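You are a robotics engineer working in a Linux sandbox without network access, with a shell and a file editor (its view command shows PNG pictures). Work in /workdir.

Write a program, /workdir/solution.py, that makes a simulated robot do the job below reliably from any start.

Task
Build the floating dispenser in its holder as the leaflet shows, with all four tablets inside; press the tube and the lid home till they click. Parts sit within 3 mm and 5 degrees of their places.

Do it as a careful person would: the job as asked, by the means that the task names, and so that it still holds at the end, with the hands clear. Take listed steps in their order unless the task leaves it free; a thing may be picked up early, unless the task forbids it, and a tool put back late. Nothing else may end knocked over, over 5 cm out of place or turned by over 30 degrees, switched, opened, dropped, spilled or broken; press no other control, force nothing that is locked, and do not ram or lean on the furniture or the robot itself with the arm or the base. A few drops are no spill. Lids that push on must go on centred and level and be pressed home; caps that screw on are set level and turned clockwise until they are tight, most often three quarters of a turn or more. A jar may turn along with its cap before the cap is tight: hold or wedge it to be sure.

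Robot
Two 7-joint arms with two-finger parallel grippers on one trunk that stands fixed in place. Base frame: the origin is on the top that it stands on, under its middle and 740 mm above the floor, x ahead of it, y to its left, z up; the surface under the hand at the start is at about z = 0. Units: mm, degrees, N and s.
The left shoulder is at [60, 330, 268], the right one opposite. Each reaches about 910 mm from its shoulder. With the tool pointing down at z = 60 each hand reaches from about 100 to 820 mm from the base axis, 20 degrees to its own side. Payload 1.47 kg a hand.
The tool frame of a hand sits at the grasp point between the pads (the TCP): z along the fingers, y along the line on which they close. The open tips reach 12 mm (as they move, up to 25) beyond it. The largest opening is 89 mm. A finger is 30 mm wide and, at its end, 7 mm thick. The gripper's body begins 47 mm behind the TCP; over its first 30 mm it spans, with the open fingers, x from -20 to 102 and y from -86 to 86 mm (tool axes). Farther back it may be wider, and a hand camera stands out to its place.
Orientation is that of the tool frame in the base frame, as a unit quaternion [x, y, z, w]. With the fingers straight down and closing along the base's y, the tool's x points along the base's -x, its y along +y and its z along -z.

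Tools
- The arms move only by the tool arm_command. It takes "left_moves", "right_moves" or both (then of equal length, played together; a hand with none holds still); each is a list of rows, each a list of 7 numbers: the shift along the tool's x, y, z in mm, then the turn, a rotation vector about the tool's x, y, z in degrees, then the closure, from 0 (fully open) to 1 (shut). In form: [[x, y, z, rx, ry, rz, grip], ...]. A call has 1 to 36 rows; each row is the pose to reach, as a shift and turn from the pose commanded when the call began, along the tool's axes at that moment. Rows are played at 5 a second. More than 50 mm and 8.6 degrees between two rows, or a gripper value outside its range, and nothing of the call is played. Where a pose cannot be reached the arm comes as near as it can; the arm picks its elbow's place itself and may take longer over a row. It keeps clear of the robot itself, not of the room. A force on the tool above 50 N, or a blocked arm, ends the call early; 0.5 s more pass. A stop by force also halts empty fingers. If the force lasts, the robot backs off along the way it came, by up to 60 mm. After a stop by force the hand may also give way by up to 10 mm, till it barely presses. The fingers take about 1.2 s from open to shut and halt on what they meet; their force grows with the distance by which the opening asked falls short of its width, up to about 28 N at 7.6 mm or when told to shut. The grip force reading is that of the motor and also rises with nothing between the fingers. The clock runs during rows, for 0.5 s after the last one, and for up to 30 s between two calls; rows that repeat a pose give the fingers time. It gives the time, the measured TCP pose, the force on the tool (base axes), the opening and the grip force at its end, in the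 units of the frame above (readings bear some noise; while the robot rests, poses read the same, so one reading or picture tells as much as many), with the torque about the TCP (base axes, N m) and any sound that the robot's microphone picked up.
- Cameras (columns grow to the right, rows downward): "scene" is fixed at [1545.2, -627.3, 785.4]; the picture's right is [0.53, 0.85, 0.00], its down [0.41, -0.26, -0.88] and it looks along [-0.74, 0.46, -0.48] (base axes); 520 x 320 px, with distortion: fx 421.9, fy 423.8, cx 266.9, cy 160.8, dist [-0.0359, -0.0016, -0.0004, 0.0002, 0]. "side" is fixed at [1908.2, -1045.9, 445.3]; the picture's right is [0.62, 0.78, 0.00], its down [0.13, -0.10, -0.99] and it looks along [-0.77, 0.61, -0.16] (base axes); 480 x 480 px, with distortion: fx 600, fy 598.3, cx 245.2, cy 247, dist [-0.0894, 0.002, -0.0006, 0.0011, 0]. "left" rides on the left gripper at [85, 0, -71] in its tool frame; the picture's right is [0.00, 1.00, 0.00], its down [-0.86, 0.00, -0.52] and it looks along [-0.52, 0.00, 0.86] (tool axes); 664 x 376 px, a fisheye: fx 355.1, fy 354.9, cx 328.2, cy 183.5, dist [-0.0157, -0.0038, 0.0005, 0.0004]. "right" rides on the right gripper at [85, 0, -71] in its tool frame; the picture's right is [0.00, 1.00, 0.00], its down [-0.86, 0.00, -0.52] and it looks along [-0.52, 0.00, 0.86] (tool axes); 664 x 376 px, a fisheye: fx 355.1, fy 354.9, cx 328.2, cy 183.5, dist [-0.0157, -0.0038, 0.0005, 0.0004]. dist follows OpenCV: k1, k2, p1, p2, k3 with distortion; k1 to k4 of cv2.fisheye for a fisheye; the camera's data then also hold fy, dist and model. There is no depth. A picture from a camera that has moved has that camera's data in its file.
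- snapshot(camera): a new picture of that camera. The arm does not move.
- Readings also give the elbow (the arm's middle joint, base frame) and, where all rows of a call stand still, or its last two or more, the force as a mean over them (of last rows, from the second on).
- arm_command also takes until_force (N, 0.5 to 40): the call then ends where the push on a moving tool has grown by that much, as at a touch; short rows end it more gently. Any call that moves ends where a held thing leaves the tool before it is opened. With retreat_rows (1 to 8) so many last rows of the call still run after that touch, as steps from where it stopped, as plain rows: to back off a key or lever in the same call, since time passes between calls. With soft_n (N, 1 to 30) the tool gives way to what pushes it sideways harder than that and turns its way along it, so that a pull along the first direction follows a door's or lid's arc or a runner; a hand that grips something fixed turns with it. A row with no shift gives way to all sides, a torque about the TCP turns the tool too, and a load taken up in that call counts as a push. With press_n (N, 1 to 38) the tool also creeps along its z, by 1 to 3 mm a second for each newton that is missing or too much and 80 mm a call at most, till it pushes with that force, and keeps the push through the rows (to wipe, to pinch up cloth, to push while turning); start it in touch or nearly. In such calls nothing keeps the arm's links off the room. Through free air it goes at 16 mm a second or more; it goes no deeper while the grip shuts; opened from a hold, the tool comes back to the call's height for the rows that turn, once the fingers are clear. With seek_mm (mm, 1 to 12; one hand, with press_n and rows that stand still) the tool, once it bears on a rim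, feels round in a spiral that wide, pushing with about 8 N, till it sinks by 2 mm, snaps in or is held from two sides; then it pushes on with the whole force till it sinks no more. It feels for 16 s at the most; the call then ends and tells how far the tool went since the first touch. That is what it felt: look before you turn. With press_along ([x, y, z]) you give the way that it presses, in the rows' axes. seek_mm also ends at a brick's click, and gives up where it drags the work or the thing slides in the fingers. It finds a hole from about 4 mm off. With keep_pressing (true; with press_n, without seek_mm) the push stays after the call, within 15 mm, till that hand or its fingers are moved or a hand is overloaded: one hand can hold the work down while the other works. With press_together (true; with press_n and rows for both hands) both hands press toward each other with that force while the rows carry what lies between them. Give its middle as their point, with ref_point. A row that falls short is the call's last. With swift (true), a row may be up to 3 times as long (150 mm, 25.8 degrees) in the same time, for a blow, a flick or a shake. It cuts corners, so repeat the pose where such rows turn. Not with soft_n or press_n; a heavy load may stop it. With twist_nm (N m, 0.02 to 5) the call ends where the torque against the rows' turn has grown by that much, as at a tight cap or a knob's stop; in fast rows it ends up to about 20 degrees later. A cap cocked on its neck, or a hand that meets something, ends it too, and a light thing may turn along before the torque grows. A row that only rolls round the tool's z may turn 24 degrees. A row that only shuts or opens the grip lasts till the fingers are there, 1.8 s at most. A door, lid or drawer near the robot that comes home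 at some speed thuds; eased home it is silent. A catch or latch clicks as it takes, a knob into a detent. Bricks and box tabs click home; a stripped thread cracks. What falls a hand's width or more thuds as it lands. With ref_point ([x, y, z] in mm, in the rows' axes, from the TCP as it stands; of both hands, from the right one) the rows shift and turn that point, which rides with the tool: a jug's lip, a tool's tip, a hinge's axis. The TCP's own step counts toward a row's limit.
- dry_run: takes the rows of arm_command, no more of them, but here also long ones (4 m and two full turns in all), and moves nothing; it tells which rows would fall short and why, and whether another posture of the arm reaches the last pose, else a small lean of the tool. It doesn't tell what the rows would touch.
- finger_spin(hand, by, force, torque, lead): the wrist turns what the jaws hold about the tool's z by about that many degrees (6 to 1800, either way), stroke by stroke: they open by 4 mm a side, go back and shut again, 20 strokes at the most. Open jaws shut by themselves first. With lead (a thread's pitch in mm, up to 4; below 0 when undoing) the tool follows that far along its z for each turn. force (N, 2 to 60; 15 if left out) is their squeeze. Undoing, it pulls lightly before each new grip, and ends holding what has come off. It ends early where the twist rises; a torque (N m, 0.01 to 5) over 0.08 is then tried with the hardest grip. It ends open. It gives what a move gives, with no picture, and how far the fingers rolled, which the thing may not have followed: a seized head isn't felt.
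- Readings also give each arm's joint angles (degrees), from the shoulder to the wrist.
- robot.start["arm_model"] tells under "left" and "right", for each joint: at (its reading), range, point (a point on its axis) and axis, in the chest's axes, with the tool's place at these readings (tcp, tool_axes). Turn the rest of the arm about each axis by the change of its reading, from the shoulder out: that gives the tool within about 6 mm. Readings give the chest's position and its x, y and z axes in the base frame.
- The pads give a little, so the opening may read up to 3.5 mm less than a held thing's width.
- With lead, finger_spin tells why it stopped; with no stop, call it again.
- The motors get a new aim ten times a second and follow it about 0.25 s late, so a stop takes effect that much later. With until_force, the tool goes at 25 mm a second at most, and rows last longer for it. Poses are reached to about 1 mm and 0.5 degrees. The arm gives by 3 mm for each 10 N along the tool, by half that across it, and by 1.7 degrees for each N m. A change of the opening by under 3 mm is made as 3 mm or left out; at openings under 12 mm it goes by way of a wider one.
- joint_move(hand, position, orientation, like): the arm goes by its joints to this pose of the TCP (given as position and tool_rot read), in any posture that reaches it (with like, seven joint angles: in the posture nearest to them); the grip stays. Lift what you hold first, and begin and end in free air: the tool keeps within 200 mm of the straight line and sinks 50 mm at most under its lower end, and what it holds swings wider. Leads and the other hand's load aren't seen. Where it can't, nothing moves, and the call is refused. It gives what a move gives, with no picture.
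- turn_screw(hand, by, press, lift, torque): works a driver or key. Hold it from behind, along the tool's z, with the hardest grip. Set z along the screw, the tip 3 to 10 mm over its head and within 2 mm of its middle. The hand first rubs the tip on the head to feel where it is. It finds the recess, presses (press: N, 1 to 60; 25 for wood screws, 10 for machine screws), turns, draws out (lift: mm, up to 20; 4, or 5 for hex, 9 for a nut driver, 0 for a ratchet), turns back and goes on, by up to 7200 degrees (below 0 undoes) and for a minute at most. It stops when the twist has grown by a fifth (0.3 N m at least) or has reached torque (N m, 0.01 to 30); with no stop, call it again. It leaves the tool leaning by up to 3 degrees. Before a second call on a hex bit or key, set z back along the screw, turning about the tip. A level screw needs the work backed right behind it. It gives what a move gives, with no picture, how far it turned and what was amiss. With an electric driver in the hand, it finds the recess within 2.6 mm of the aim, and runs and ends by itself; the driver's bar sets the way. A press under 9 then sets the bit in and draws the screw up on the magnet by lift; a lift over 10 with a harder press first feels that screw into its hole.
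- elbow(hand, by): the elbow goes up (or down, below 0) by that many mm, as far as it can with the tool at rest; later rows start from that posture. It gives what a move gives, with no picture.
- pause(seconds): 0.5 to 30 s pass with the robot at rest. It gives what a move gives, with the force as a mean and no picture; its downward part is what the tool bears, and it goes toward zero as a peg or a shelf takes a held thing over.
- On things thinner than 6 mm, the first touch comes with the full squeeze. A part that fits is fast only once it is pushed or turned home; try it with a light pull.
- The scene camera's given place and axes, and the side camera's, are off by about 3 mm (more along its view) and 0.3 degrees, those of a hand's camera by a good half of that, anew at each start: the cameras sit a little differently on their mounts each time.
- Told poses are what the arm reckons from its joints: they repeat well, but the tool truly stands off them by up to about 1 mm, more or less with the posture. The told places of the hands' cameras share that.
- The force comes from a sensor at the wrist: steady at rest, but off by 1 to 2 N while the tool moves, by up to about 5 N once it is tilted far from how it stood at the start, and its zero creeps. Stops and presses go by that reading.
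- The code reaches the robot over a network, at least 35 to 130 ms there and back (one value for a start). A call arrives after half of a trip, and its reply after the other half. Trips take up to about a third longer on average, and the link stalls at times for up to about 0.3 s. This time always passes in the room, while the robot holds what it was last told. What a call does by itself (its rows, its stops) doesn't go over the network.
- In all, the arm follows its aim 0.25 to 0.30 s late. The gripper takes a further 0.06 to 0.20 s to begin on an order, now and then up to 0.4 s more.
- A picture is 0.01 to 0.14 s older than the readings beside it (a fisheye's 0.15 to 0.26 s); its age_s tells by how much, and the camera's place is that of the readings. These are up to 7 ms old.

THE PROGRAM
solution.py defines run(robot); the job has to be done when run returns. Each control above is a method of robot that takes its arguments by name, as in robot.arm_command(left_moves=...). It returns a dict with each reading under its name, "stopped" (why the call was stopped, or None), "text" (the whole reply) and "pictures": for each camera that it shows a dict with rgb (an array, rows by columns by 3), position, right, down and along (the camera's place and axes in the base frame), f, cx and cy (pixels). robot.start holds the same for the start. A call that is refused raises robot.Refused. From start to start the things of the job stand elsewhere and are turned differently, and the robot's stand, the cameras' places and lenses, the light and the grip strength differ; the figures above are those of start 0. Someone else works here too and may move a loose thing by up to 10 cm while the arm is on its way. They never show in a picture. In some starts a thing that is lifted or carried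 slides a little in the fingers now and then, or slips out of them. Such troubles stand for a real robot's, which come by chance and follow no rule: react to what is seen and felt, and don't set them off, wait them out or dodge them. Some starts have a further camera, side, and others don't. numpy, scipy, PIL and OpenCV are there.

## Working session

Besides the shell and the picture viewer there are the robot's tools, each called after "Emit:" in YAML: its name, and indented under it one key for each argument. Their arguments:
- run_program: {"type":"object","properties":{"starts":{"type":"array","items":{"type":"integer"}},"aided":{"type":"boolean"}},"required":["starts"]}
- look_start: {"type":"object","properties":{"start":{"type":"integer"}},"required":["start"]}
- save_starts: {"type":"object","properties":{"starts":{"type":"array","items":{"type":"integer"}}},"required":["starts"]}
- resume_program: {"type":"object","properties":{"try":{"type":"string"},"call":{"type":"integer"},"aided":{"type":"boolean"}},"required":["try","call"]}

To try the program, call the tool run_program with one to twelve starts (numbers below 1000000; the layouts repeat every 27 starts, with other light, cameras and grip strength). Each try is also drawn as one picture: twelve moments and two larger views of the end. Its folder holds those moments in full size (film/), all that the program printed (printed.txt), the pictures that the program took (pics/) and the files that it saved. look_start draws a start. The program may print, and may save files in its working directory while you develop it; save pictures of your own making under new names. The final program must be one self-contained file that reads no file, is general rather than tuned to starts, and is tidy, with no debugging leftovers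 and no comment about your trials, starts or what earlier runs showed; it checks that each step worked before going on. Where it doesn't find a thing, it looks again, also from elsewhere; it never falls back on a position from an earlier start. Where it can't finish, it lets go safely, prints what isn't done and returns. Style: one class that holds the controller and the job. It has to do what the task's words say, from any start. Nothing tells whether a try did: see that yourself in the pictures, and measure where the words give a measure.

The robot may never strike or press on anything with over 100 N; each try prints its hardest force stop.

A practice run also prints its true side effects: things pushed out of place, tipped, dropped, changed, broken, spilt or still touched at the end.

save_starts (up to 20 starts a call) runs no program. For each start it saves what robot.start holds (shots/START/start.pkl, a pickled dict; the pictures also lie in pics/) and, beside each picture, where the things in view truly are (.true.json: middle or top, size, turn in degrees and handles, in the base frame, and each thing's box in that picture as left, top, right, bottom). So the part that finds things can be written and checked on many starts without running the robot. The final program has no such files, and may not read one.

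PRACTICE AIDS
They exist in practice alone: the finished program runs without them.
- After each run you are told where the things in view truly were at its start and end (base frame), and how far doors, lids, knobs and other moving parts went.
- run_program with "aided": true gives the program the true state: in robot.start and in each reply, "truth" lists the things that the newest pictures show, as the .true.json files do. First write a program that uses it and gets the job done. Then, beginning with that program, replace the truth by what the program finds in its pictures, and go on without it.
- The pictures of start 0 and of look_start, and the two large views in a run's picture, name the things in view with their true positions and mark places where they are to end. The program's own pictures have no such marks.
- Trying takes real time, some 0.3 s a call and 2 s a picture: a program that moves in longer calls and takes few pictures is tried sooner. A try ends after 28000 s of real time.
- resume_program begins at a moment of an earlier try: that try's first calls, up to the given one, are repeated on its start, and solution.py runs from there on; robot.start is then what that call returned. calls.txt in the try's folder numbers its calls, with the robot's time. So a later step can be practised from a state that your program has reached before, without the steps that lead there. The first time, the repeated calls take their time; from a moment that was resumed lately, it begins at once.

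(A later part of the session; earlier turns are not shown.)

```bash
cd /workdir; cat src/30_vision.py; sed -n 1,230p src/40_finding.py
```

```text
# ------------------------------------------------------------------------------------------
# Cameras
# ------------------------------------------------------------------------------------------
def make_view(picture, opening=None):
    """A picture with its camera. For a hand camera, `opening` is that of the fingers."""
    left, _, right = np.linalg.svd(np.array([picture["right"], picture["down"], picture["along"]], float))
    view = SimpleNamespace(
        rgb=np.asarray(picture["rgb"])[..., :3].astype(np.float32), pos=np.array(picture["position"], float),
        rot=left @ right, focal=np.array([picture["f"], picture.get("fy", picture["f"])], float),
        middle=np.array([picture["cx"], picture["cy"]], float), fisheye=picture.get("model") == "fisheye",
        dist=np.array(picture.get("dist", [0.0] * 5), float), opening=opening, masks=None)
    view.smooth = cv2.GaussianBlur(view.rgb, (0, 0), 0.7)
    if opening is not None:
        sin, cos = np.sin(np.radians(CAMERA_PITCH)), np.cos(np.radians(CAMERA_PITCH))
        view.tool_rot = view.rot.T @ np.array([[0, 1, 0], [-cos, 0, -sin], [-sin, 0, cos]])
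        view.tool_pos = view.pos - view.tool_rot @ CAMERA_PLACE
    return view


def remounted(view, mount):
    """The view with its camera shifted and turned by `mount` (six numbers, camera axes)."""
    return SimpleNamespace(**{**vars(view), "pos": view.pos + mount[:3] @ view.rot, "rot": turn(mount[3:]) @ view.rot})


def distortion(view, value):
    square, k = value * value, view.dist
    if view.fisheye:
        return 1 + square * (k[0] + square * (k[1] + square * (k[2] + square * k[3])))
    return 1 + square * (k[0] + square * k[1])


def project(view, points):
    """Pixels of points; those far off the camera's axis land well outside the picture."""
    local = (np.asarray(points, float) - view.pos) @ view.rot.T
    across = np.hypot(local[..., 0], local[..., 1]) + 1e-9
    angle = np.arctan2(across, local[..., 2])
    spread = np.minimum(angle, 1.5) if view.fisheye else np.tan(np.minimum(angle, 1.0))
    return local[..., :2] * (spread * distortion(view, spread) / across)[..., None] * view.focal + view.middle


def sight_lines(view, pixels):
    offset = (np.asarray(pixels, float) - view.middle) / view.focal
    radius = np.hypot(offset[..., 0], offset[..., 1]) + 1e-9
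    spread = radius
    for _ in range(5):
        spread = radius / distortion(view, spread)
    angle = spread if view.fisheye else np.arctan(spread)
    return np.concatenate([offset * (np.sin(angle) / radius)[..., None], np.cos(angle)[..., None]], -1) @ view.rot


def at_height(view, pixels, height):
    """Where the sight lines of pixels meet a level plane."""
    lines = sight_lines(view, pixels)
    return view.pos + lines * ((height - view.pos[2]) / np.minimum(lines[..., 2], -1e-3))[..., None]


def in_picture(view, pixels, margin=0.0):
    size = np.array(view.rgb.shape[1::-1]) - 1
    return ((pixels >= margin) & (pixels <= size - margin)).all(-1)


def sample(image, pixels):
    """Values of an image at a two-dimensional array of pixels."""
    pixels = pixels.astype(np.float32)
    return cv2.remap(image, pixels[..., 0], pixels[..., 1], cv2.INTER_LINEAR)


def finger_boxes(opening):
    """The fingers and their links as boxes (low corner, high corner) in the tool frame."""
    tip, half = tip_reach(opening), opening / 2
    one = [((-15, half, tip - 20), (15, half + 7, tip)),
           ((-15, half, tip - 52), (15, half + 14, tip - 18)),
           ((-15, half + 2, tip - 75), (15, half + 30, tip - 40))]
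    return np.array(one + [((low[0], -high[1], low[2]), (high[0], -low[1], high[2])) for low, high in one], float)


def behind_fingers(view, points, margin=0.0):
    """Which points the fingers hide from the hand's camera."""
    if view.opening is None:
        return np.zeros(len(points), bool)
    eye = (view.pos - view.tool_pos) @ view.tool_rot
    lines = (points - view.pos) @ view.tool_rot + 1e-9
    boxes = finger_boxes(view.opening) + np.array([-margin, margin])[:, None]
    cuts = (boxes[:, :, None, :] - eye) / lines
    enter, leave = cuts.min(1).max(-1), cuts.max(1).min(-1)
    return ((enter < leave) & (enter > 0) & (enter < 1)).any(0)


def colour_masks(view):
    """Sorts the pixels into table, blue, pale and dark by how they differ from the table's green."""
    if view.masks is None:
        logs = np.log(cv2.GaussianBlur(view.rgb, (0, 0), 1.3) + 4)
        green = 2 * logs[..., 1] - logs[..., 0] - logs[..., 2]
        blue = logs[..., 2] - logs[..., 1]
        light = np.log(view.smooth.mean(-1) + 4)
        usable = (blue < 0.05) & (light > 3.5)
        likely = usable & (green > np.percentile(green[usable], 85) - 0.1)
        strength = np.median(green[likely])
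        green, blue, light = green - strength, blue - np.median(blue[likely]), light - np.median(light[likely])
        is_blue = (blue > 0.33) & (logs[..., 2] - logs[..., 0] > 0.3)
        is_table = (green > -0.4 * strength) & (light < 0.38) & ~is_blue
        rest = ~is_table & ~is_blue
        free = np.ones(light.shape, bool)
        if view.opening is not None:
            grid = np.stack(np.meshgrid(np.arange(0, light.shape[1], 4), np.arange(0, light.shape[0], 4)), -1)
            hidden = behind_fingers(view, view.pos + 500 * sight_lines(view, grid).reshape(-1, 3), 0.8)
            free = ~np.kron(hidden.reshape(grid.shape[:2]), np.ones((4, 4), bool))[:light.shape[0], :light.shape[1]]
        view.masks = dict(table=is_table & free, blue=is_blue & free, pale=rest & (light > -0.05) & free,
                          dark=rest & (light <= -0.05) & free, free=free, green=1 + green / strength, light=light)
    return view.masks


# ------------------------------------------------------------------------------------------
# Measuring a part by its edges
# ------------------------------------------------------------------------------------------
def moved(part, twist):
    """The part shifted and turned about its middle by six numbers."""
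    return thing(part.kind, part.centre + twist[:3], turn(twist[3:]) @ part.axis)


def edge_profiles(view, part, shape, twists, reach):
    """Edge strength across each visible edge of a part, and how far each twist shifts that edge."""
    points, tangents = visible_edges(shape, part.centre, part.axis, view.pos)
    pixels = project(view, points)
    keep = in_picture(view, pixels, 3) & ~behind_fingers(view, points, 0.3)
    points, tangents, pixels = points[keep], tangents[keep], pixels[keep]
    offsets = np.arange(-reach, reach + 0.01, 0.5)
    if not len(points):
        return np.zeros((0, len(offsets))), np.zeros((0, len(twists)))
    along = unit(project(view, points + 0.1 * tangents) - pixels)
    normal = along[:, ::-1] * [1, -1]
    line = pixels[:, None] + normal[:, None] * offsets[:, None]
    colours = sum(sample(view.smooth, line + step * along[:, None]) for step in (-1.5, 0, 1.5)) / 3
    strength = np.linalg.norm(np.gradient(colours, 0.5, axis=1), axis=-1) * in_picture(view, line, 1)
    motions = twists[:, None, :3] + np.cross(np.radians(twists[:, None, 3:]), points - part.centre)
    shifts = ((project(view, points + 0.01 * motions) - pixels) * normal).sum(-1).T / 0.01
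    return ndimage.gaussian_filter1d(strength, 0.8, axis=1), shifts


def fit_edges(views, part, twists, search=0, shape=None):
    """Fits a part's pose to the edges in some views. Each row of `twists` is one way in which it
    may be off, scaled to the expected size of that error; the first `search` of them are tried on
    a grid before the fine fit. The result's `support` is the share that was found of its `edges` in sight."""
    shape, twists = shape or PARTS[part.kind], np.array(twists, float)
    amounts = np.zeros(len(twists))

    def profiles(reach):
        found = [edge_profiles(view, moved(part, amounts @ twists), shape, twists, reach) for view in views]
        return np.vstack([each[0] for each in found]), np.vstack([each[1] for each in found])

    for span in (2.0, 0.6) if search else ():
        strength, shifts = profiles(30)
        strength = ndimage.gaussian_filter1d(strength / (strength + 8), span, axis=1)
        grid = np.stack(np.meshgrid(*[np.linspace(-span, span, 21 if search > 2 else 41)] * search), -1)
        grid = grid.reshape(-1, search)
        columns = np.clip(np.round(grid @ shifts[:, :search].T * 2).astype(int) + 60, 0, 120)
        amounts[:search] += grid[strength[np.arange(len(strength)), columns].sum(1).argmax()]
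    support = 0.0
    for reach in (3.0, 2.0, 2.0, 2.0):
        strength, shifts = profiles(reach)
        if len(strength) < 12:
            break
        rows, peak = np.arange(len(strength)), strength.argmax(1)
        inner = np.clip(peak, 1, strength.shape[1] - 2)
        before, top, after = (strength[rows, inner + step] for step in (-1, 0, 1))
        offset = (inner + np.clip((before - after) / (2 * (before - 2 * top + after) - 1e-6), -1, 1)) / 2 - reach
        weight = (peak == inner) * np.clip((top - 1.5) / 5, 0, 1)
        step = np.zeros(len(twists))
        for _ in range(4):
            error = offset - shifts @ step
            robust = weight / (1 + (error / 0.6) ** 2) ** 2 if step.any() else weight
            step = np.linalg.solve((shifts.T * robust) @ shifts + np.eye(len(twists)),
                                   (shifts.T * robust) @ offset - amounts)
        amounts += step
        support = np.mean((weight > 0.2) & (abs(offset - shifts @ step) < 1.0))
    result = moved(part, amounts @ twists)
    result.support, result.edges = support, len(strength)
    return result


def twists_along(rot, *errors):
    """Rows for fit_edges from pairs (index of the shift or turn along the axes `rot`, its size)."""
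    rows = np.zeros((len(errors), 6))
    for row, (index, size) in zip(rows, errors):
        row[index // 3 * 3:index // 3 * 3 + 3] = size * rot[:, index % 3]
    return rows


# ------------------------------------------------------------------------------------------
# Finding the holder, the leaflet and the wall
# ------------------------------------------------------------------------------------------
CELL = 5.0
GROUND = np.stack(np.meshgrid(np.arange(-100, 1400, CELL), np.arange(-900, 900, CELL), indexing="ij"), -1)


def ground_maps(views, height=0.0):
    """Maps from above: where any view shows bare table, and where the views show pale or dark."""
    points = np.dstack([GROUND, np.full(GROUND.shape[:2], height)])
    counts = {name: np.zeros(GROUND.shape[:2]) for name in ("table", "pale", "dark", "free")}
    for view in views:
        pixels = project(view, points)
        for name, count in counts.items():
            count += sample(colour_masks(view)[name].astype(np.float32), pixels) * in_picture(view, pixels, 1)
    table = ndimage.binary_opening(counts["table"] > 0.6, iterations=2)
    labels = ndimage.label(table)[0]
    table &= labels == np.bincount(labels[table], minlength=1).argmax()
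    shares = {name: counts[name] / np.maximum(counts["free"], 1) * ~table for name in ("pale", "dark")}
    return dict(table=table * 1.0, covered=(counts["free"] > 0.5) & ~table, **shares)


def best_match(layers, size, yaws):
    """Score, place and yaw at which a pattern fits best. A layer is a map and a function that
    tells which places (ahead, aside) of the pattern should show on that map."""
    steps = np.arange(-size, size + 1, CELL)
    x, y = np.meshgrid(steps, steps, indexing="ij")
    best = (-np.inf, None, None)
    for yaw in yaws:
        cos, sin, _ = level(yaw)
        score = 0
        for image, region in layers:
            kernel = region(cos * x + sin * y, abs(cos * y - sin * x)).astype(np.float32)
            score = score + cv2.filter2D(image.astype(np.float32), -1, kernel / kernel.sum(), borderType=0)
        if score.max() / len(layers) > best[0]:
            best = (score.max() / len(layers), GROUND[np.unravel_index(score.argmax(), score.shape)], yaw)
    return best


def find_holder(views):
    """The dark square plate as (x, y, yaw), or None."""
    maps = ground_maps(views, PLATE_TOP)
    dark = maps["dark"] * (np.linalg.norm(GROUND, axis=-1) > 110)
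    score, place, yaw = best_match(
        [(dark, lambda ahead, aside: np.maximum(abs(ahead), aside) < PLATE_HALF),
         (maps["table"], lambda ahead, aside: abs(np.maximum(abs(ahead), aside) - PLATE_HALF - 8) < 8)],
        110, range(-44, 46, 2))
    return np.array([*place, yaw]) if score > 0.7 else None


def find_leaflet(views):
    """The middle of the leaflet's lower edge and the way in which it leans, or None."""
    maps = ground_maps(views)
    score, place, yaw = best_match(
        [(maps["table"], lambda ahead, aside: (abs(ahead + 12) < 12) & (aside < LEAFLET_HALF)),
         (maps["pale"], lambda ahead, aside: (abs(ahead - 12) < 12) & (aside < LEAFLET_HALF)),
         (maps["covered"], lambda ahead, aside: (abs(ahead - 90) < 90) & (aside < LEAFLET_HALF)),
         (maps["table"], lambda ahead, aside: (abs(ahead - 45) < 45) & (abs(aside - LEAFLET_HALF - 15) < 15))],
        290, np.arange(-135, 135, 1.5))
    return np.array([*place, yaw]) if score > 0.75 else None


def find_wall(views, holder, leaflet):
    """The wall behind the leaflet, which runs along the table: its direction and its distance."""
    away = level(holder[2] + 90 * np.round((leaflet[2] - holder[2]) / 90))[:2]
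    cells = GROUND[ground_maps(views)["table"] > 0]
    strips = np.round(cells @ [-away[1], away[0]] / 40)
    edge = np.percentile([(cells[strips == strip] @ away).max() for strip in np.unique(strips)], 75)
    behind = leaflet[:2] + LEAFLET_DEPTH * level(leaflet[2])[:2]
    return np.append(away, 0.0), max(edge, behind @ away) + WALL_GAP


def bolt_pixels(view, holder):
    """Pixels of the holder's bolt heads near where they are expected; NaN for those not seen."""
    places, grey = bolt_places(holder), view.rgb.mean(-1)
    rows, columns = np.indices(grey.shape)
    found = np.full((4, 2), np.nan)
    for index, place in enumerate(places):
        pixel, scale = project(view, place), view.focal[0] / np.linalg.norm(place - view.pos)
        if not in_picture(view, pixel, 13 * scale) or behind_fingers(view, place[None], 6.0)[0]:
            continue
        for radius in (11.0, 9.5, 9.5, 7.6, 7.6):
            near = np.hypot(columns - pixel[0], rows - pixel[1]) < radius * scale
            low, high = np.percentile(grey[near], [25, 88])
            weight = np.clip((grey[near] - low) / (high - low + 1e-6) * 2.5 - 0.5, 0, 1) + 1e-9
            pixel = np.array([weight @ columns[near], weight @ rows[near]]) / weight.sum()
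        if high > 1.3 * low:
            found[index] = pixel
    return found


def fit_holder_and_mount(views, holder):
    """Fits the holder and the error of a hand camera's mount to the bolts in that hand's views.
    Gives both, or None where too few bolts agree."""
    mount = np.zeros(6)
    for _ in range(2):
        pixels = np.array([bolt_pixels(remounted(view, mount), holder) for view in views])
        seen = ~np.isnan(pixels[..., 0])
        if seen.sum() < 6:
            return None

        def misfit(values):
            model = np.array([project(remounted(view, values[3:]), bolt_places(values)) for view in views])
            return np.concatenate([(model - pixels)[seen].ravel(), values[3:6] * 0.15, values[6:] * 1.5])

        result = least_squares(misfit, np.concatenate([holder, mount]), loss="cauchy", f_scale=0.7)
        holder, mount = result.x[:3], result.x[3:]
    return (holder, mount) if np.percentile(abs(result.fun[:-6]), 75) < 1.0 else None


# ------------------------------------------------------------------------------------------
# Finding the loose parts
# ------------------------------------------------------------------------------------------
def rest_height(kind, lying):
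    """How high the middle of a part is when it rests on the table."""
    if lying:
        return TUBE_REST_HEIGHT if kind == "tube" else PARTS[kind].radius
    return PARTS[kind].height / 2


def lying_slant(kind):
    return TUBE_REST_SLANT if kind == "tube" else 90.0


def resting(kind, place, lying_towards=None):
    """A part at rest on the table: upright, or lying with its top towards a heading."""
    if lying_towards is None:
        return thing(kind, [*place[:2], rest_height(kind, False)])
    lean = np.radians(lying_slant(kind))
    return thing(kind, [*place[:2], rest_height(kind, True)], np.sin(lean) * level(lying_towards) + np.cos(lean) * UP)


def is_lying(part):
    return bool(45 < slant(part.axis) < 135)


def is_unusual(part):
    """Whether a part rests otherwise than it is laid out: the tube lying, the others upright."""
    return is_lying(part) != (part.kind == "tube") or slant(part.axis) > 135


def is_perched(part):
    """Whether a part rests on something higher than the table."""
    return part.centre[2] > rest_height(part.kind, is_lying(part)) + 3.5


def patch_maps(view, colour):
    """A view's patches of one colour, and four layers: how well each pixel suits the inside of
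    such a part, how well its surroundings, whether it shows table, and whether it is in sight."""
    masks = colour_masks(view)
    if (colour, "patches") not in masks:
        solid = cv2.morphologyEx(masks[colour].astype(np.uint8), cv2.MORPH_CLOSE, np.ones((3, 3), np.uint8)) > 0
        labels = ndimage.label(ndimage.binary_fill_holes(solid) & ~solid)[0]
        holes = (labels > 0) & (np.bincount(labels.ravel())[labels] < 0.06 * labels.size)
        patches = solid | holes
        solid |= holes & ~masks["table"]
        inside = np.where(solid, 1.0, np.where(masks["table"], 0.0, 0.4))
        around = np.where(masks["table"], 1.0, np.where(solid, 0.0, 0.75))
        layers = np.dstack([inside, around, masks["table"], masks["free"]]) * masks["free"][..., None]
        masks[colour, "patches"] = patches, cv2.GaussianBlur(layers.astype(np.float32), (0, 0), 0.8)
    return masks[colour, "patches"]


def silhouette(view, part, core=False):
    """A part's convex outline in a view. Its core leaves out what may be lost in the shade."""
    shape = PARTS[part.kind]
    corners = circles(shape.core if core else shape.outline, 24)[0] @ frame_along(part.axis).T + part.centre
    if core and shape.colour == "pale" and part.kind != "float":
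        corners = corners[corners[:, 2] > 0.3 * corners[:, 2].max()]
    return cv2.convexHull(project(view, corners).astype(np.float32), clockwise=False)[:, 0]


def covers(view, part, point, margin):
    """Whether a point lies within a part's silhouette, widened by `margin` pixels."""
    return cv2.pointPolygonTest(silhouette(view, part), tuple(map(float, project(view, point))), True) > -margin


def rim_pixels(hull, widening):
    """Evenly spaced pixels round a convex outline that is widened by so many pixels."""
    hull = np.vstack([hull, hull[:1]])
    run = np.append(0, np.cumsum(np.linalg.norm(np.diff(hull, axis=0), axis=1)))
    rim = np.column_stack([np.interp(np.linspace(0, run[-1], 48, endpoint=False), run, each) for each in hull.T])
    return rim + widening * unit(np.roll(rim, -1, 0) - np.roll(rim, 1, 0))[:, ::-1] * [1, -1]


def outline_match(view, part, span, count=9):
    """Slides a part's outline over the table by up to `span`. Gives the best match with the
    view's colours, the share of the outline that is in sight, and the shift."""
    steps = np.linspace(-span, span, count)
    shifts = np.stack(np.meshgrid(steps, steps, 0.0), -1).reshape(-1, 3)
    slide = (project(view, part.centre + shifts) - project(view, part.centre))[:, None]
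    slack = view.focal[0] / np.linalg.norm(part.centre - view.pos) * (0.6 + 0.7 * span / (count - 1))
    layers, core = patch_maps(view, PARTS[part.kind].colour)[1], rim_pixels(silhouette(view, part, True), -0.5 - slack)
    inner, deeper = sample(layers, slide + core), sample(layers, slide + 0.6 * core + 0.4 * core.mean(0))
    outer = sample(layers, slide + rim_pixels(silhouette(view, part), 2.0 + slack))
    seen = np.minimum(inner[..., 3].mean(1), outer[..., 3].mean(1))
    filled = (inner[..., 0] * (1 - 0.5 * deeper[..., 2])).sum(1) / (inner[..., 3].sum(1) + 1)
    apart = outer[..., 1].sum(1) / (outer[..., 3].sum(1) + 1)
    score = (filled + apart - 1) * (outer[..., 2].mean(1) > 0.3 * seen) * (seen > 0.3)
    best = score.argmax()
    return score[best], seen[best], shifts[best]


def is_gone(view, part):
    """Whether a view shows bare table where a part is thought to be. A tablet in the shade may
    have the table's colour, but it is lighter than what lies round it."""
    core = rim_pixels(silhouette(view, part, True), 0.0)
    inside = np.array([share * core + (1 - share) * core.mean(0) for share in (0.3, 0.6)])
    if sample(patch_maps(view, "pale")[1], inside)[..., 2].mean() < (0.7 if part.kind == "float" else 0.5):
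        return False
    light, around = colour_masks(view)["light"], rim_pixels(silhouette(view, part), 4.0)
    return np.median(sample(light, inside)) < np.median(sample(light, around[None])) + 0.3


def patch_middles(view, colour):
    """Middle pixel and inner radius of each patch of a colour that has table beside it."""
    patches, layers = patch_maps(view, colour)
    depth = cv2.GaussianBlur(ndimage.distance_transform_edt(np.pad(patches, 1))[1:-1, 1:-1], (0, 0), 1.5)
    peaks = np.argwhere((depth == ndimage.maximum_filter(depth, 9)) & (depth > 2))
    middles = []
    for row, column in sorted(peaks, key=lambda peak: -depth[tuple(peak)]):
        pixel, radius = np.array([column, row]), depth[row, column]
        ring = pixel + (1.5 * radius + 3) * circles([(1, 0)], 24)[0][None, :, :2]
        if sample(layers, ring)[0, :, 2].mean() > 0.15 and all(
                np.linalg.norm(pixel - other) > 1.2 * size for other, size in middles):
            middles.append((pixel, radius))
    return middles


def fitted_poses(view, kind, pixel, radius, allowed):
```

```bash
cd /workdir; sed -n 231,444p src/40_finding.py; cat src/50_arms.py
```

```text
    """The best upright and the best lying pose of a part at a patch with that inner radius."""
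    shape = PARTS[kind]
    for headings in [[None]] if kind == "float" else [[None], range(0, 180, 15)]:
        place = at_height(view, pixel, rest_height(kind, headings[0] is not None))
        distance = np.linalg.norm(place - view.pos)
        width, narrowest = radius * distance / view.focal[0], 0.35 * min(shape.radius, shape.height / 2)
        if not allowed(place) or distance > 3 * view.pos[2] or not narrowest < width < 1.35 * shape.radius + 4:
            continue
        size, best = max(shape.radius, shape.height / 2), None
        for span, turns in ((0.6 * size, headings), (0.15 * size, (-6, 0, 6)), (0.05 * size, (-2, 0, 2))):
            options = turns if best is None else [None] if best[1] is None else [best[1] + each for each in turns]
            best = max(((outline_match(view, resting(kind, place, each), span), each) for each in options),
                       key=lambda match: match[0][0])
            place = place + best[0][2]
            if best[0][0] < 0.35:
                break
        if best[0][0] > 0.5 and best[0][1] > 0.5:
            part = resting(kind, place, best[1])
            part.view = view
            yield part


def fit_at_rest(view, part):
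    """Fits a loose part to its edges. Where few of them are found, it may rest in another way."""
    def best_fit(axes, lying):
        errors = [(0, 4.0), (1, 4.0)] + [(5, 4.0)] * lying
        guesses = [thing(kind, at_height(view, project(view, part.centre), rest_height(kind, lying)), axis)
                   for kind in PARTS if LOOKS_LIKE.get(kind, kind) == part.kind for axis in axes]
        return max((fit_edges([view], guess, twists_along(np.eye(3), *errors), len(errors)) for guess in guesses),
                   key=lambda each: each.support)

    best = best_fit([part.axis], is_lying(part))
    if best.support < 0.5 and part.kind != "float":
        axes = [UP, -UP] if is_lying(part) else [resting(part.kind, part.centre, each).axis for each in range(0, 180, 15)]
        other = best_fit(axes, not is_lying(part))
        best = other if other.support > max(best.support + 0.2, 0.6) else best
    if part.kind in OPEN_END and not is_lying(best):
        best.axis = cup_axis(view, best)
    return best


def cup_axis(view, cup):
    """The axis of a standing sleeve or lid, by whether a dark inner wall shows within its upper rim."""
    top = PARTS[cup.kind].height / 2
    rim, wall = (surface_values(view, colour_masks(view)["light"], thing(cup.kind, cup.centre), rings)[0]
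                 for rings in ([(24.7, top)], [(19, top), (21, top)]))
    if len(wall) < 80:
        return cup.axis
    return UP * OPEN_END[cup.kind] * (1 if np.median(rim) - np.percentile(wall, 15) > 0.38 else -1)


def surface_values(view, image, part, rings):
    """An image's values on circles round a part's axis, and how squarely the wall faces the camera there."""
    points, tangents = (each @ frame_along(part.axis).T for each in circles(rings, 48))
    facing = (np.cross(tangents, part.axis) * unit(view.pos - part.centre - points)).sum(1)
    pixels = project(view, part.centre + points)
    clear = in_picture(view, pixels, 1) & ~behind_fingers(view, part.centre + points, 1.0)
    return sample(image, pixels[None])[0][clear], facing[clear]


def slot_evidence(views, tube):
    """A vector along the tube, away from the end that shows slots; it is longer the plainer that is."""
    lead = 0.0
    for view in views:
        grooves = cv2.morphologyEx(colour_masks(view)["light"], cv2.MORPH_BLACKHAT, np.ones((13, 13), np.uint8))
        ends = [surface_values(view, grooves, tube, [(22.2, end * along) for along in range(18, 52, 3)])
                for end in (-1, 1)]
        if all((facing > 0.35).sum() > 30 for _, facing in ends):
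            foot, top = (values[facing > 0.35].mean() for values, facing in ends)
            lead += foot - top
    return lead * tube.axis


def other_way_round(part):
    return part.axis * [-1, -1, 1] if is_lying(part) else -part.axis


def tints(views, disc):
    """How green a disc looks in each view, the table being 1: tablets are tinted, the ballast is bare metal."""
    found = []
    for view in views:
        face = PARTS[disc.kind].height / 2 * np.sign((view.pos - disc.centre) @ disc.axis)
        image = np.dstack([colour_masks(view)["green"], view.smooth.max(-1)])
        values = surface_values(view, image, disc, [(4, face), (9, face)])[0]
        if len(values) > 60 and np.median(values[:, 1]) < 245:
            found.append(np.median(values[:, 0]))
    return found


def stack_height(view, tablet):
    """How high the top tablet in the tube reaches, by how large its dark disc looks from above."""
    heights = np.arange(10.0, 135.0)
    rings = circles([(PARTS["tablet"].radius, height) for height in heights], 72)[0] + tablet.centre * [1, 1, 0]
    light = sample(colour_masks(view)["light"], project(view, rings).reshape(len(heights), 72, 2))
    light = ndimage.gaussian_filter1d(light, 1, axis=1, mode="wrap")
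    edge = heights[ndimage.gaussian_filter1d(light, 2, axis=0, order=1).argmax(0)]
    return np.median(edge + np.roll(edge, 36)) / 2 + 2.3


def on_face(view, image, part):
    """An image's values on the middle of a disc's upper face."""
    return surface_values(view, image, part, [(radius, PARTS[part.kind].height / 2) for radius in range(3, 12, 2)])[0]


def shows_edges(view, tablet):
    """Whether edges cross the top of the stack, where a tablet that lies flat shows its smooth face."""
    slopes = ndimage.gaussian_gradient_magnitude(colour_masks(view)["light"], 1.5)
    return np.percentile(on_face(view, slopes, tablet), 95) > 0.08


def lies_flat(view, tablet):
    """Whether the top tablet is level and no higher than it is on level ones."""
    return not shows_edges(view, tablet) and stack_height(view, tablet) < top_of(tablet) + 7.5


def is_in_tube(view, tablet):
    """Whether a view from straight above shows a tablet in the shade of the tube, on those before it."""
    light, tube = colour_masks(view)["light"], PARTS["tube"]
    rim = surface_values(view, light, thing("tube", [*tablet.centre[:2], tube.seat]), [TOP_FACES["tube"]])[0]
    return (np.percentile(on_face(view, light, tablet), 95) < np.median(rim) - 0.15
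            and min(tints([view], tablet), default=1.0) > TINT_LIMIT - 0.05
            and (stack_height(view, tablet) > top_of(tablet) - 6.5 or shows_edges(view, tablet)))


def is_seated(view, part):
    """Whether a view from above shows a part in its place in the dispenser."""
    shape = PARTS[part.kind]
    if part.kind == "tablet":
        return is_in_tube(view, part)
    colour = colour_masks(view)[shape.colour].astype(np.float32)
    face = surface_values(view, colour, part, [np.array(TOP_FACES[part.kind]) - [0.0, shape.height / 2]])[0]
    return face.sum() > 0.6 * len(face) and (part.kind in DROPPED_IN or fit_from_above(view, part).support > 0.3)


def fit_from_above(view, part):
    return fit_edges([view], part, twists_along(np.eye(3), (0, 2.5), (1, 2.5), (2, 0.7)), 2, seen_from_above(part.kind))


def fit_on_edge(view, sleeve):
    """The best fit of the ballast as standing on its edge in the sleeve's pocket."""
    shape = PARTS["ballast"]
    edges = SimpleNamespace(**{**vars(shape), "rims": np.array([(17.0, -5.0), (17.0, 5.0)])})
    centre, twists = [*sleeve.centre[:2], shape.seat + shape.radius], twists_along(np.eye(3), (0, 1.5), (1, 1.5), (5, 6.0))
    return max((fit_edges([view], thing("ballast", centre, level(angle)), twists, 3, edges) for angle in range(0, 180, 20)),
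               key=lambda each: each.support)


def find_parts(views, kinds, allowed, built=()):
    """The loose parts of these kinds in some views, at `allowed` places and apart from those `built` in."""
    shapes = {"tablet" if kind == "ballast" else kind for kind in kinds}
    candidates = [part for view in views for colour in {PARTS[kind].colour for kind in shapes}
                  for pixel, radius in patch_middles(view, colour) for kind in shapes if PARTS[kind].colour == colour
                  for part in fitted_poses(view, kind, pixel, radius, allowed) if allowed(part.centre)]
    for part in candidates:
        matches = np.array([outline_match(view, part, 3.0 if len(views) > 1 else 0.5, 5)[:2] for view in views])
        matches[:, 0] -= 0.12 * is_unusual(part)
        part.match = max(matches[:, 0] * (matches[:, 1] > 0.5))
        part.weight = (np.maximum(matches[:, 0] - 0.4, 0) ** 2 * matches[:, 1]).sum()
    found = []
    for part in sorted(candidates, key=lambda each: -each.weight):
        if part.match > 0.6 and not any(is_gone(view, part) for view in views) and not any(
                covers(part.view, other, part.centre, 2) or np.linalg.norm(part.centre - other.centre) < 25
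                for other in [*built, *found]):
            found.append(part)
    for part in found:
        part.pointing = slot_evidence(views, part) if part.kind == "tube" else np.zeros(3)
        part.tints = tints(views, part) if part.kind == "tablet" else []
    return found


def patch_depths(view, colour, places, known):
    """How deep (mm) some places lie within a view's patches of a colour, which may go on behind the
    fingers and the `known` parts, and whether the view shows that colour at the places themselves."""
    shown, hidden = patch_maps(view, colour)[0].copy(), ~colour_masks(view)["free"]
    for part in known:
        outline = np.round(silhouette(view, part)).astype(np.int32)
        cover = cv2.dilate(cv2.fillConvexPoly(np.zeros(shown.shape, np.uint8), outline, 1), np.ones((5, 5))) > 0
        hidden, shown = hidden | cover, shown & ~(cover & (PARTS[part.kind].colour == colour))
    pixels = project(view, places)
    depth = ndimage.map_coordinates(ndimage.distance_transform_edt(shown | hidden), pixels.T[::-1], order=1, cval=999)
    return (depth * np.linalg.norm(places - view.pos, axis=1) / view.focal[0],
            ndimage.map_coordinates(shown, pixels.T[::-1], order=0))


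def fit_freely(views, part, doubt):
    """Fits a part that may rest in any way to its edges."""
    twists = twists_along(frame_along(part.axis), (0, 4.0), (1, 4.0), (2, 4.0), (3, 8.0), (4, 8.0))
    return fit_edges(views, part, doubt * twists, 3)


def find_perched(views, kind, places, supports, known):
    """A part of a kind that rests in any pose on one of the `supports` (distance functions), as
    views from several sides show it at some `places` and apart from the `known` parts; or None."""
    shape, gaps = PARTS[kind], np.min([distance(places) for distance in supports], axis=0)
    size = np.hypot(shape.radius, shape.height / 2)
    depths, shown = map(np.array, zip(*(patch_depths(view, shape.colour, places, known) for view in views)))
    score = np.minimum(depths.min(0), shape.radius) * (depths.min(0) > 5) * (shown.sum(0) > 2)
    seed = (score * np.sqrt(shown.sum(0)) * (gaps < size)).argmax()
    if not score[seed] or gaps[seed] >= size:
        return None
    core = places[(score > 0.85 * score[seed]) & (np.linalg.norm(places - places[seed], axis=1) < 1.5 * size)]
    centre, views = core.mean(0), [view for view, shows in zip(views, shown[:, seed]) if shows][-3:]
    if kind == "tube":
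        length = np.linalg.eigh((core - centre).T @ (core - centre))[1][:, -1]
        guesses = [thing(kind, centre + shift * length, way * length) for way in (-1, 1) for shift in range(-30, 31, 15)]
    else:
        guesses = [thing(kind, centre, turn(lean * level(angle)) @ UP) for lean in range(0, 91, 18)
                   for angle in np.arange(0, 360, 360 / (1 + round(15 * np.sin(np.radians(lean)))))]
    fits = sorted((fit_freely(views, guess, 1.5) for guess in guesses), key=lambda fit: -fit.support)[:8]
    best = max((fit_freely(views, fit_freely(views, fit, 1.0), 0.5) for fit in fits), key=lambda fit: fit.support)
    best.views, best.gap = views, clearances([part_balls(best)], supports).min()
    return best


# ------------------------------------------------------------------------------------------
# Arm postures and free space
# ------------------------------------------------------------------------------------------
def arm_chain(model, readings):
    """An arm's joints in the base frame."""
    chest, chest_axes = np.array(readings["chest position"], float), np.array(readings["chest axes"], float)
    axes = unit(np.array(model["axis"], float) @ chest_axes)
    cross = np.array([np.cross(np.eye(3), axis) for axis in axes])
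    return SimpleNamespace(
        zero=np.array(model["at"], float), limits=np.array(model["range"], float), axes=axes, cross=cross,
        square=cross @ cross, points=np.array(model["point"], float) @ chest_axes + chest,
        tcp=np.array(model["tcp"], float) @ chest_axes + chest,
        rot=(np.array(model["tool_axes"], float) @ chest_axes).T)


def forward(chain, angles):
    """Tool position and orientation, and each joint's place and axis."""
    change = np.radians(angles - chain.zero)[:, None, None]
    turns = np.eye(3) + np.sin(change) * chain.cross + (1 - np.cos(change)) * chain.square
    rot, shift, points, axes = np.eye(3), np.zeros(3), np.empty((7, 3)), np.empty((7, 3))
    for index in range(7):
        points[index], axes[index] = rot @ chain.points[index] + shift, rot @ chain.axes[index]
        rot = rot @ turns[index]
        shift = points[index] - rot @ chain.points[index]
    return rot @ chain.tcp + shift, rot @ chain.rot, points, axes


def follow(chain, angles, pos, rot, elbow_up=False):
    """The joint angles that the arm takes on moving to a pose, or None if it can't get there."""
    for _ in range(25 if elbow_up else 6):
        tcp, now, points, axes = forward(chain, angles)
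        error = np.concatenate([(pos - tcp) / 300, np.radians(turn_between(now, rot))])
        jacobian = np.vstack([np.cross(axes, tcp - points).T / 300, axes.T])
        if elbow_up:
            error, jacobian = np.append(error, -np.radians(angles[2])), np.vstack([jacobian, np.eye(7)[2]])
        if np.linalg.norm(error) < 2e-3:
            inside = (angles > chain.limits[:, 0] + 5).all() and (angles < chain.limits[:, 1] - 5).all()
            return angles if inside and angles[3] > STRAIGHTEST_ELBOW else None
        step = np.degrees(jacobian.T @ np.linalg.solve(jacobian @ jacobian.T + 1e-5 * np.eye(len(error)), error))
        angles = angles + step / max(1.0, abs(step).max() / 25)
    return None


def polar(chain, hand, pos, rot):
    """A pose as azimuth about the shoulder, radius, height, wrist roll and tilt."""
    offset, (yaw, tilt) = pos - chain.points[0], yaw_and_tilt(rot)
    azimuth = heading(offset)
    return np.array([azimuth, np.hypot(*offset[:2]), pos[2], SIDE[hand] * (yaw - azimuth) % 360, tilt])


def cartesian(chain, hand, place):
    azimuth, radius, height, roll, tilt = place
    pos = chain.points[0] * [1, 1, 0] + radius * level(azimuth) + height * UP
    return pos, attitude(azimuth + SIDE[hand] * roll, tilt)


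def natural_posture(chain, hand, pos, rot):
    """Joint angles for a pose with the elbow up, or None."""
    azimuth, _, _, roll, _ = polar(chain, hand, pos, rot)
    return follow(chain, np.array([-SIDE[hand] * azimuth, 10, 0, 110, 0, 60, roll - 180.0]), pos, rot, True)


def ways_between(begin, end):
    """Lines through polar places from one to another: the direct one, then ever wider detours."""
    yield begin, end
    top = max(begin[2], end[2])
    for height in (top, top + 50, 240, top + 110, 310, top + 200):
        for widest, nearest, farthest, lean in ((180, 0, 999, 1), (180, 300, 560, 1), (50, 400, 520, 1),
                                                (50, 380, 480, 0), (180, 520, 560, 0)):
            yield begin, *(np.array([np.clip(each[0], -widest, widest), np.clip(each[1], nearest, farthest), height,
                                     each[3], each[4] * lean]) for each in (begin, end)), end


def sweep(chain, hand, begin, end):
    """Poses a row apart on the line between two polar places."""
    change = end - begin
    length = np.linalg.norm([np.radians(change[0]) * max(begin[1], end[1]), change[1], change[2]])
    rotation = np.hypot(change[0] + SIDE[hand] * change[3], change[4])
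    count = int(np.ceil(max(length / ROW_SHIFT, rotation / ROW_TURN) - 0.01))
    return [cartesian(chain, hand, begin + change * step / count) for step in range(1, count + 1)]


def hand_balls(opening):
    """The fingers and the rest of the hand as balls (x, y, z, radius) in the tool frame."""
    tip, half = tip_reach(opening), opening / 2
    fingers = [(x, side * (half + 3.5), tip - back, 4) for side in (-1, 1) for x in (-11, 0, 11) for back in (4, 14)]
    fingers += [(x, side * (half + 7), tip - back, 8) for side in (-1, 1) for x in (-8, 8) for back in (27, 42)]
    body = [(0, side * (half + 22), z, 20) for side in (-1, 1) for z in (-45, -68)]
    body += [(0, y, -88, 38) for y in (-25, 25)] + [(0, 0, -130, 48), (0, 0, -180, 52), (55, 0, -110, 20)]
    body += [(84, y, z, 21) for y in (-14, 14) for z in (-68, -85)]
    return np.array(fingers, float), np.array(body, float)


def arm_balls(chain, angles):
    """The upper arm, the elbow's housings, the forearm and the wrist as balls."""
    _, _, points, axes = forward(chain, angles)
    shoulder, elbow, wrist = points[1], points[3], points[5]
    shares = np.linspace(0, 1, 6)[1:, None]
    centres = [shoulder + shares * (elbow - shoulder), elbow + shares * (wrist - elbow),
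               elbow + 55 * axes[3], elbow - 45 * axes[3], wrist + 40 * axes[5], wrist - 40 * axes[5], points[6]]
    return np.column_stack([np.vstack(centres), [75] * 5 + [85, 80, 70, 60, 60] + [50] * 5])


def shoulder_balls(chain, angles):
    """An arm's pedestal and the housings of its shoulder, with the room that the robot keeps round them."""
    _, _, points, axes = forward(chain, angles)
    upper_arm = points[1] + 130 * unit(points[3] - points[1])
    return np.array([[*points[1] + along * axes[1], 75] for along in (-70, 0, 70)]
                    + [[*upper_arm + along * axes[1], 50] for along in (-90, 90)]
                    + [[*points[1][:2], height, PEDESTAL_RADIUS] for height in range(0, 240, 40)])


def placed_balls(balls, pos, rot):
    return np.column_stack([balls[:, :3] @ rot.T + pos, balls[:, 3]])


def drum(centre, axis, radius, height):
    """Distance function of a cylinder."""
    def distance(points):
        along = (points - centre) @ axis
        out = np.linalg.norm(points - centre - along[:, None] * axis, axis=1) - radius
        over = abs(along) - height / 2
        return np.hypot(np.maximum(out, 0), np.maximum(over, 0)) + np.minimum(np.maximum(out, over), 0)
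    return distance


def block(faces):
    """Distance function of a convex solid given as (point, outward normal) of each face."""
    normals = np.array([normal for _, normal in faces])
    offsets = np.array([np.dot(point, normal) for point, normal in faces])
    return lambda points: (points @ normals.T - offsets).max(1)


def ball_cluster(balls):
    return lambda points: (np.linalg.norm(points[:, None] - balls[:, :3], axis=-1) - balls[:, 3]).min(1)


def box(low, high, centre=(0.0, 0.0, 0.0), yaw=0.0):
    axes = turn([0, 0, yaw]).T
    return [(centre + np.array(corner) @ axes, sign * axis) for corner, sign in ((low, -1), (high, 1)) for axis in axes]


def part_solid(part):
    return drum(part.centre, part.axis, PARTS[part.kind].radius, PARTS[part.kind].height)


def floor_at(height):
    return block([(height * UP, UP)])


def holder_solids(holder):
    centre = np.array([*holder[:2], 0.0])
    pieces = [block(box((-PLATE_HALF, -PLATE_HALF, -99), (PLATE_HALF, PLATE_HALF, PLATE_TOP), centre, holder[2]))]
    pieces += [drum(place * [1, 1, 0], UP, BOLT_RADIUS, 2 * BOLT_TOP) for place in bolt_places(holder)]
    return dict(plate=lambda points: np.min([piece(points) for piece in pieces], axis=0),
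                socket=drum(centre, UP, SOCKET_RADIUS, 2 * SOCKET_TOP))


def furniture(holder, leaflet, wall):
    """Distance functions of the holder, the leaflet, the wall and the robot's camera mast."""
    edge, lean = np.array([*leaflet[:2], 0.0]), np.radians(LEAFLET_LEAN)
    board = (edge, np.sin(lean) * UP - np.cos(lean) * level(leaflet[2]))
    stand = box((-5, -LEAFLET_HALF - 5, -99), (LEAFLET_DEPTH, LEAFLET_HALF + 5, LEAFLET_TOP), edge, leaflet[2])
    return dict(
        holder_solids(holder), leaflet=block(stand + [board]), wall=block([(wall[0] * wall[1], -wall[0])]),
        mast_foot=drum(np.zeros(3), UP, 53, 90), mast_plate=block(box((-130, -28, 75), (79, 28, 107))),
        mast=drum(np.array([-85.0, 0.0, 400.0]), unit(np.array([-85.0, 0.0, 294.0])), 24, 720))


def clearances(balls, obstacles):
    """Least gap to each obstacle, for each of several sets of balls."""
    flat = np.reshape(balls, (-1, 4))
    return np.array([(distance(flat[:, :3]) - flat[:, 3]).reshape(len(balls), -1).min(1) for distance in obstacles])


def is_clear(gaps, room):
    """Whether a move keeps that much room, or no less than it has at its ends."""
    return (gaps.min(1) > np.minimum(gaps[:, [0, -1]].min(1) - 2, room)).all()


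def grasp_position(part, rot, lowest, floor):
    """Where the TCP goes to take a part across its axis, the fingers ending `lowest` short of its
    far end and no lower than `floor`."""
    shape = PARTS[part.kind]
    far = -part.axis if part.axis @ rot[:, 2] < 0.1 else part.axis
    sin, cos = abs(far @ rot[:, 0]), max(far @ rot[:, 2], 1e-3)
    aside, depth = min(10.0, 15 * sin / cos), 10 * sin ** 2
    pad = [np.sign(far @ rot[:, 0]) * aside, 0.0, tip_reach(shape.width) - depth]
    pos = part.centre + far * (shape.height / 2 - lowest - (15 - aside) * sin - depth * cos) - rot @ pad
    corner = pos[2] + tip_reach(shape.width) * rot[2, 2] - 15 * abs(rot[2, 0])
    return pos + UP * max(0.0, floor - corner)


def shifting_grip(part):
    """How far short of its far end the fingers take a part that is only to be shifted or turned."""
    return PARTS[part.kind].grip if is_perched(part) else PARTS[part.kind].lowest


def hover_position(part, pos, rot):
    """The place clear of the table's things from which the hand goes to `pos` at a part."""
    way = unit(UP - rot[:, 2])
    top = part.centre[2] + (PARTS[part.kind].radius if is_lying(part) else PARTS[part.kind].height / 2)
    return pos + way * max(40.0, (max(LOOSE_TOP + 45, top + 50) - pos[2]) / way[2])


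def in_tool(part, pos, rot):
    return thing(part.kind, (part.centre - pos) @ rot, part.axis @ rot)


def in_base(part, pos, rot):
    return thing(part.kind, pos + rot @ part.centre, rot @ part.axis)


def swung(held, angle, slide):
    """A held part after it has swung between the finger pads and slid along its axis."""
    pad, rot = np.array([0.0, 0.0, tip_reach(PARTS[held.kind].width) - 10]), turn([0, angle, 0])
    return thing(held.kind, pad + rot @ (held.centre - slide * held.axis - pad), rot @ held.axis)


def righting_tilt(held, goal=0.0):
    """The least tilt of the tool at which the axis of the part that it holds slants by `goal`."""
    axis = TOOL_DOWN @ held.axis
    lean = np.degrees(np.arctan2(axis[0], axis[2]))
    return min(wrap(lean - goal), wrap(lean + goal), key=abs)


def part_balls(part):
    points = circles(PARTS[part.kind].outline, 12)[0] @ frame_along(part.axis).T + part.centre
    return np.column_stack([points, np.full(len(points), 2.0)])


def looking_at(point, distance, rot, off_axis):
    """TCP position from which the hand's camera sees a point so many degrees off the fingers' direction."""
    sight = rot @ [-np.sin(np.radians(off_axis)), 0.0, np.cos(np.radians(off_axis))]
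    return point - distance * sight - rot @ CAMERA_PLACE
```

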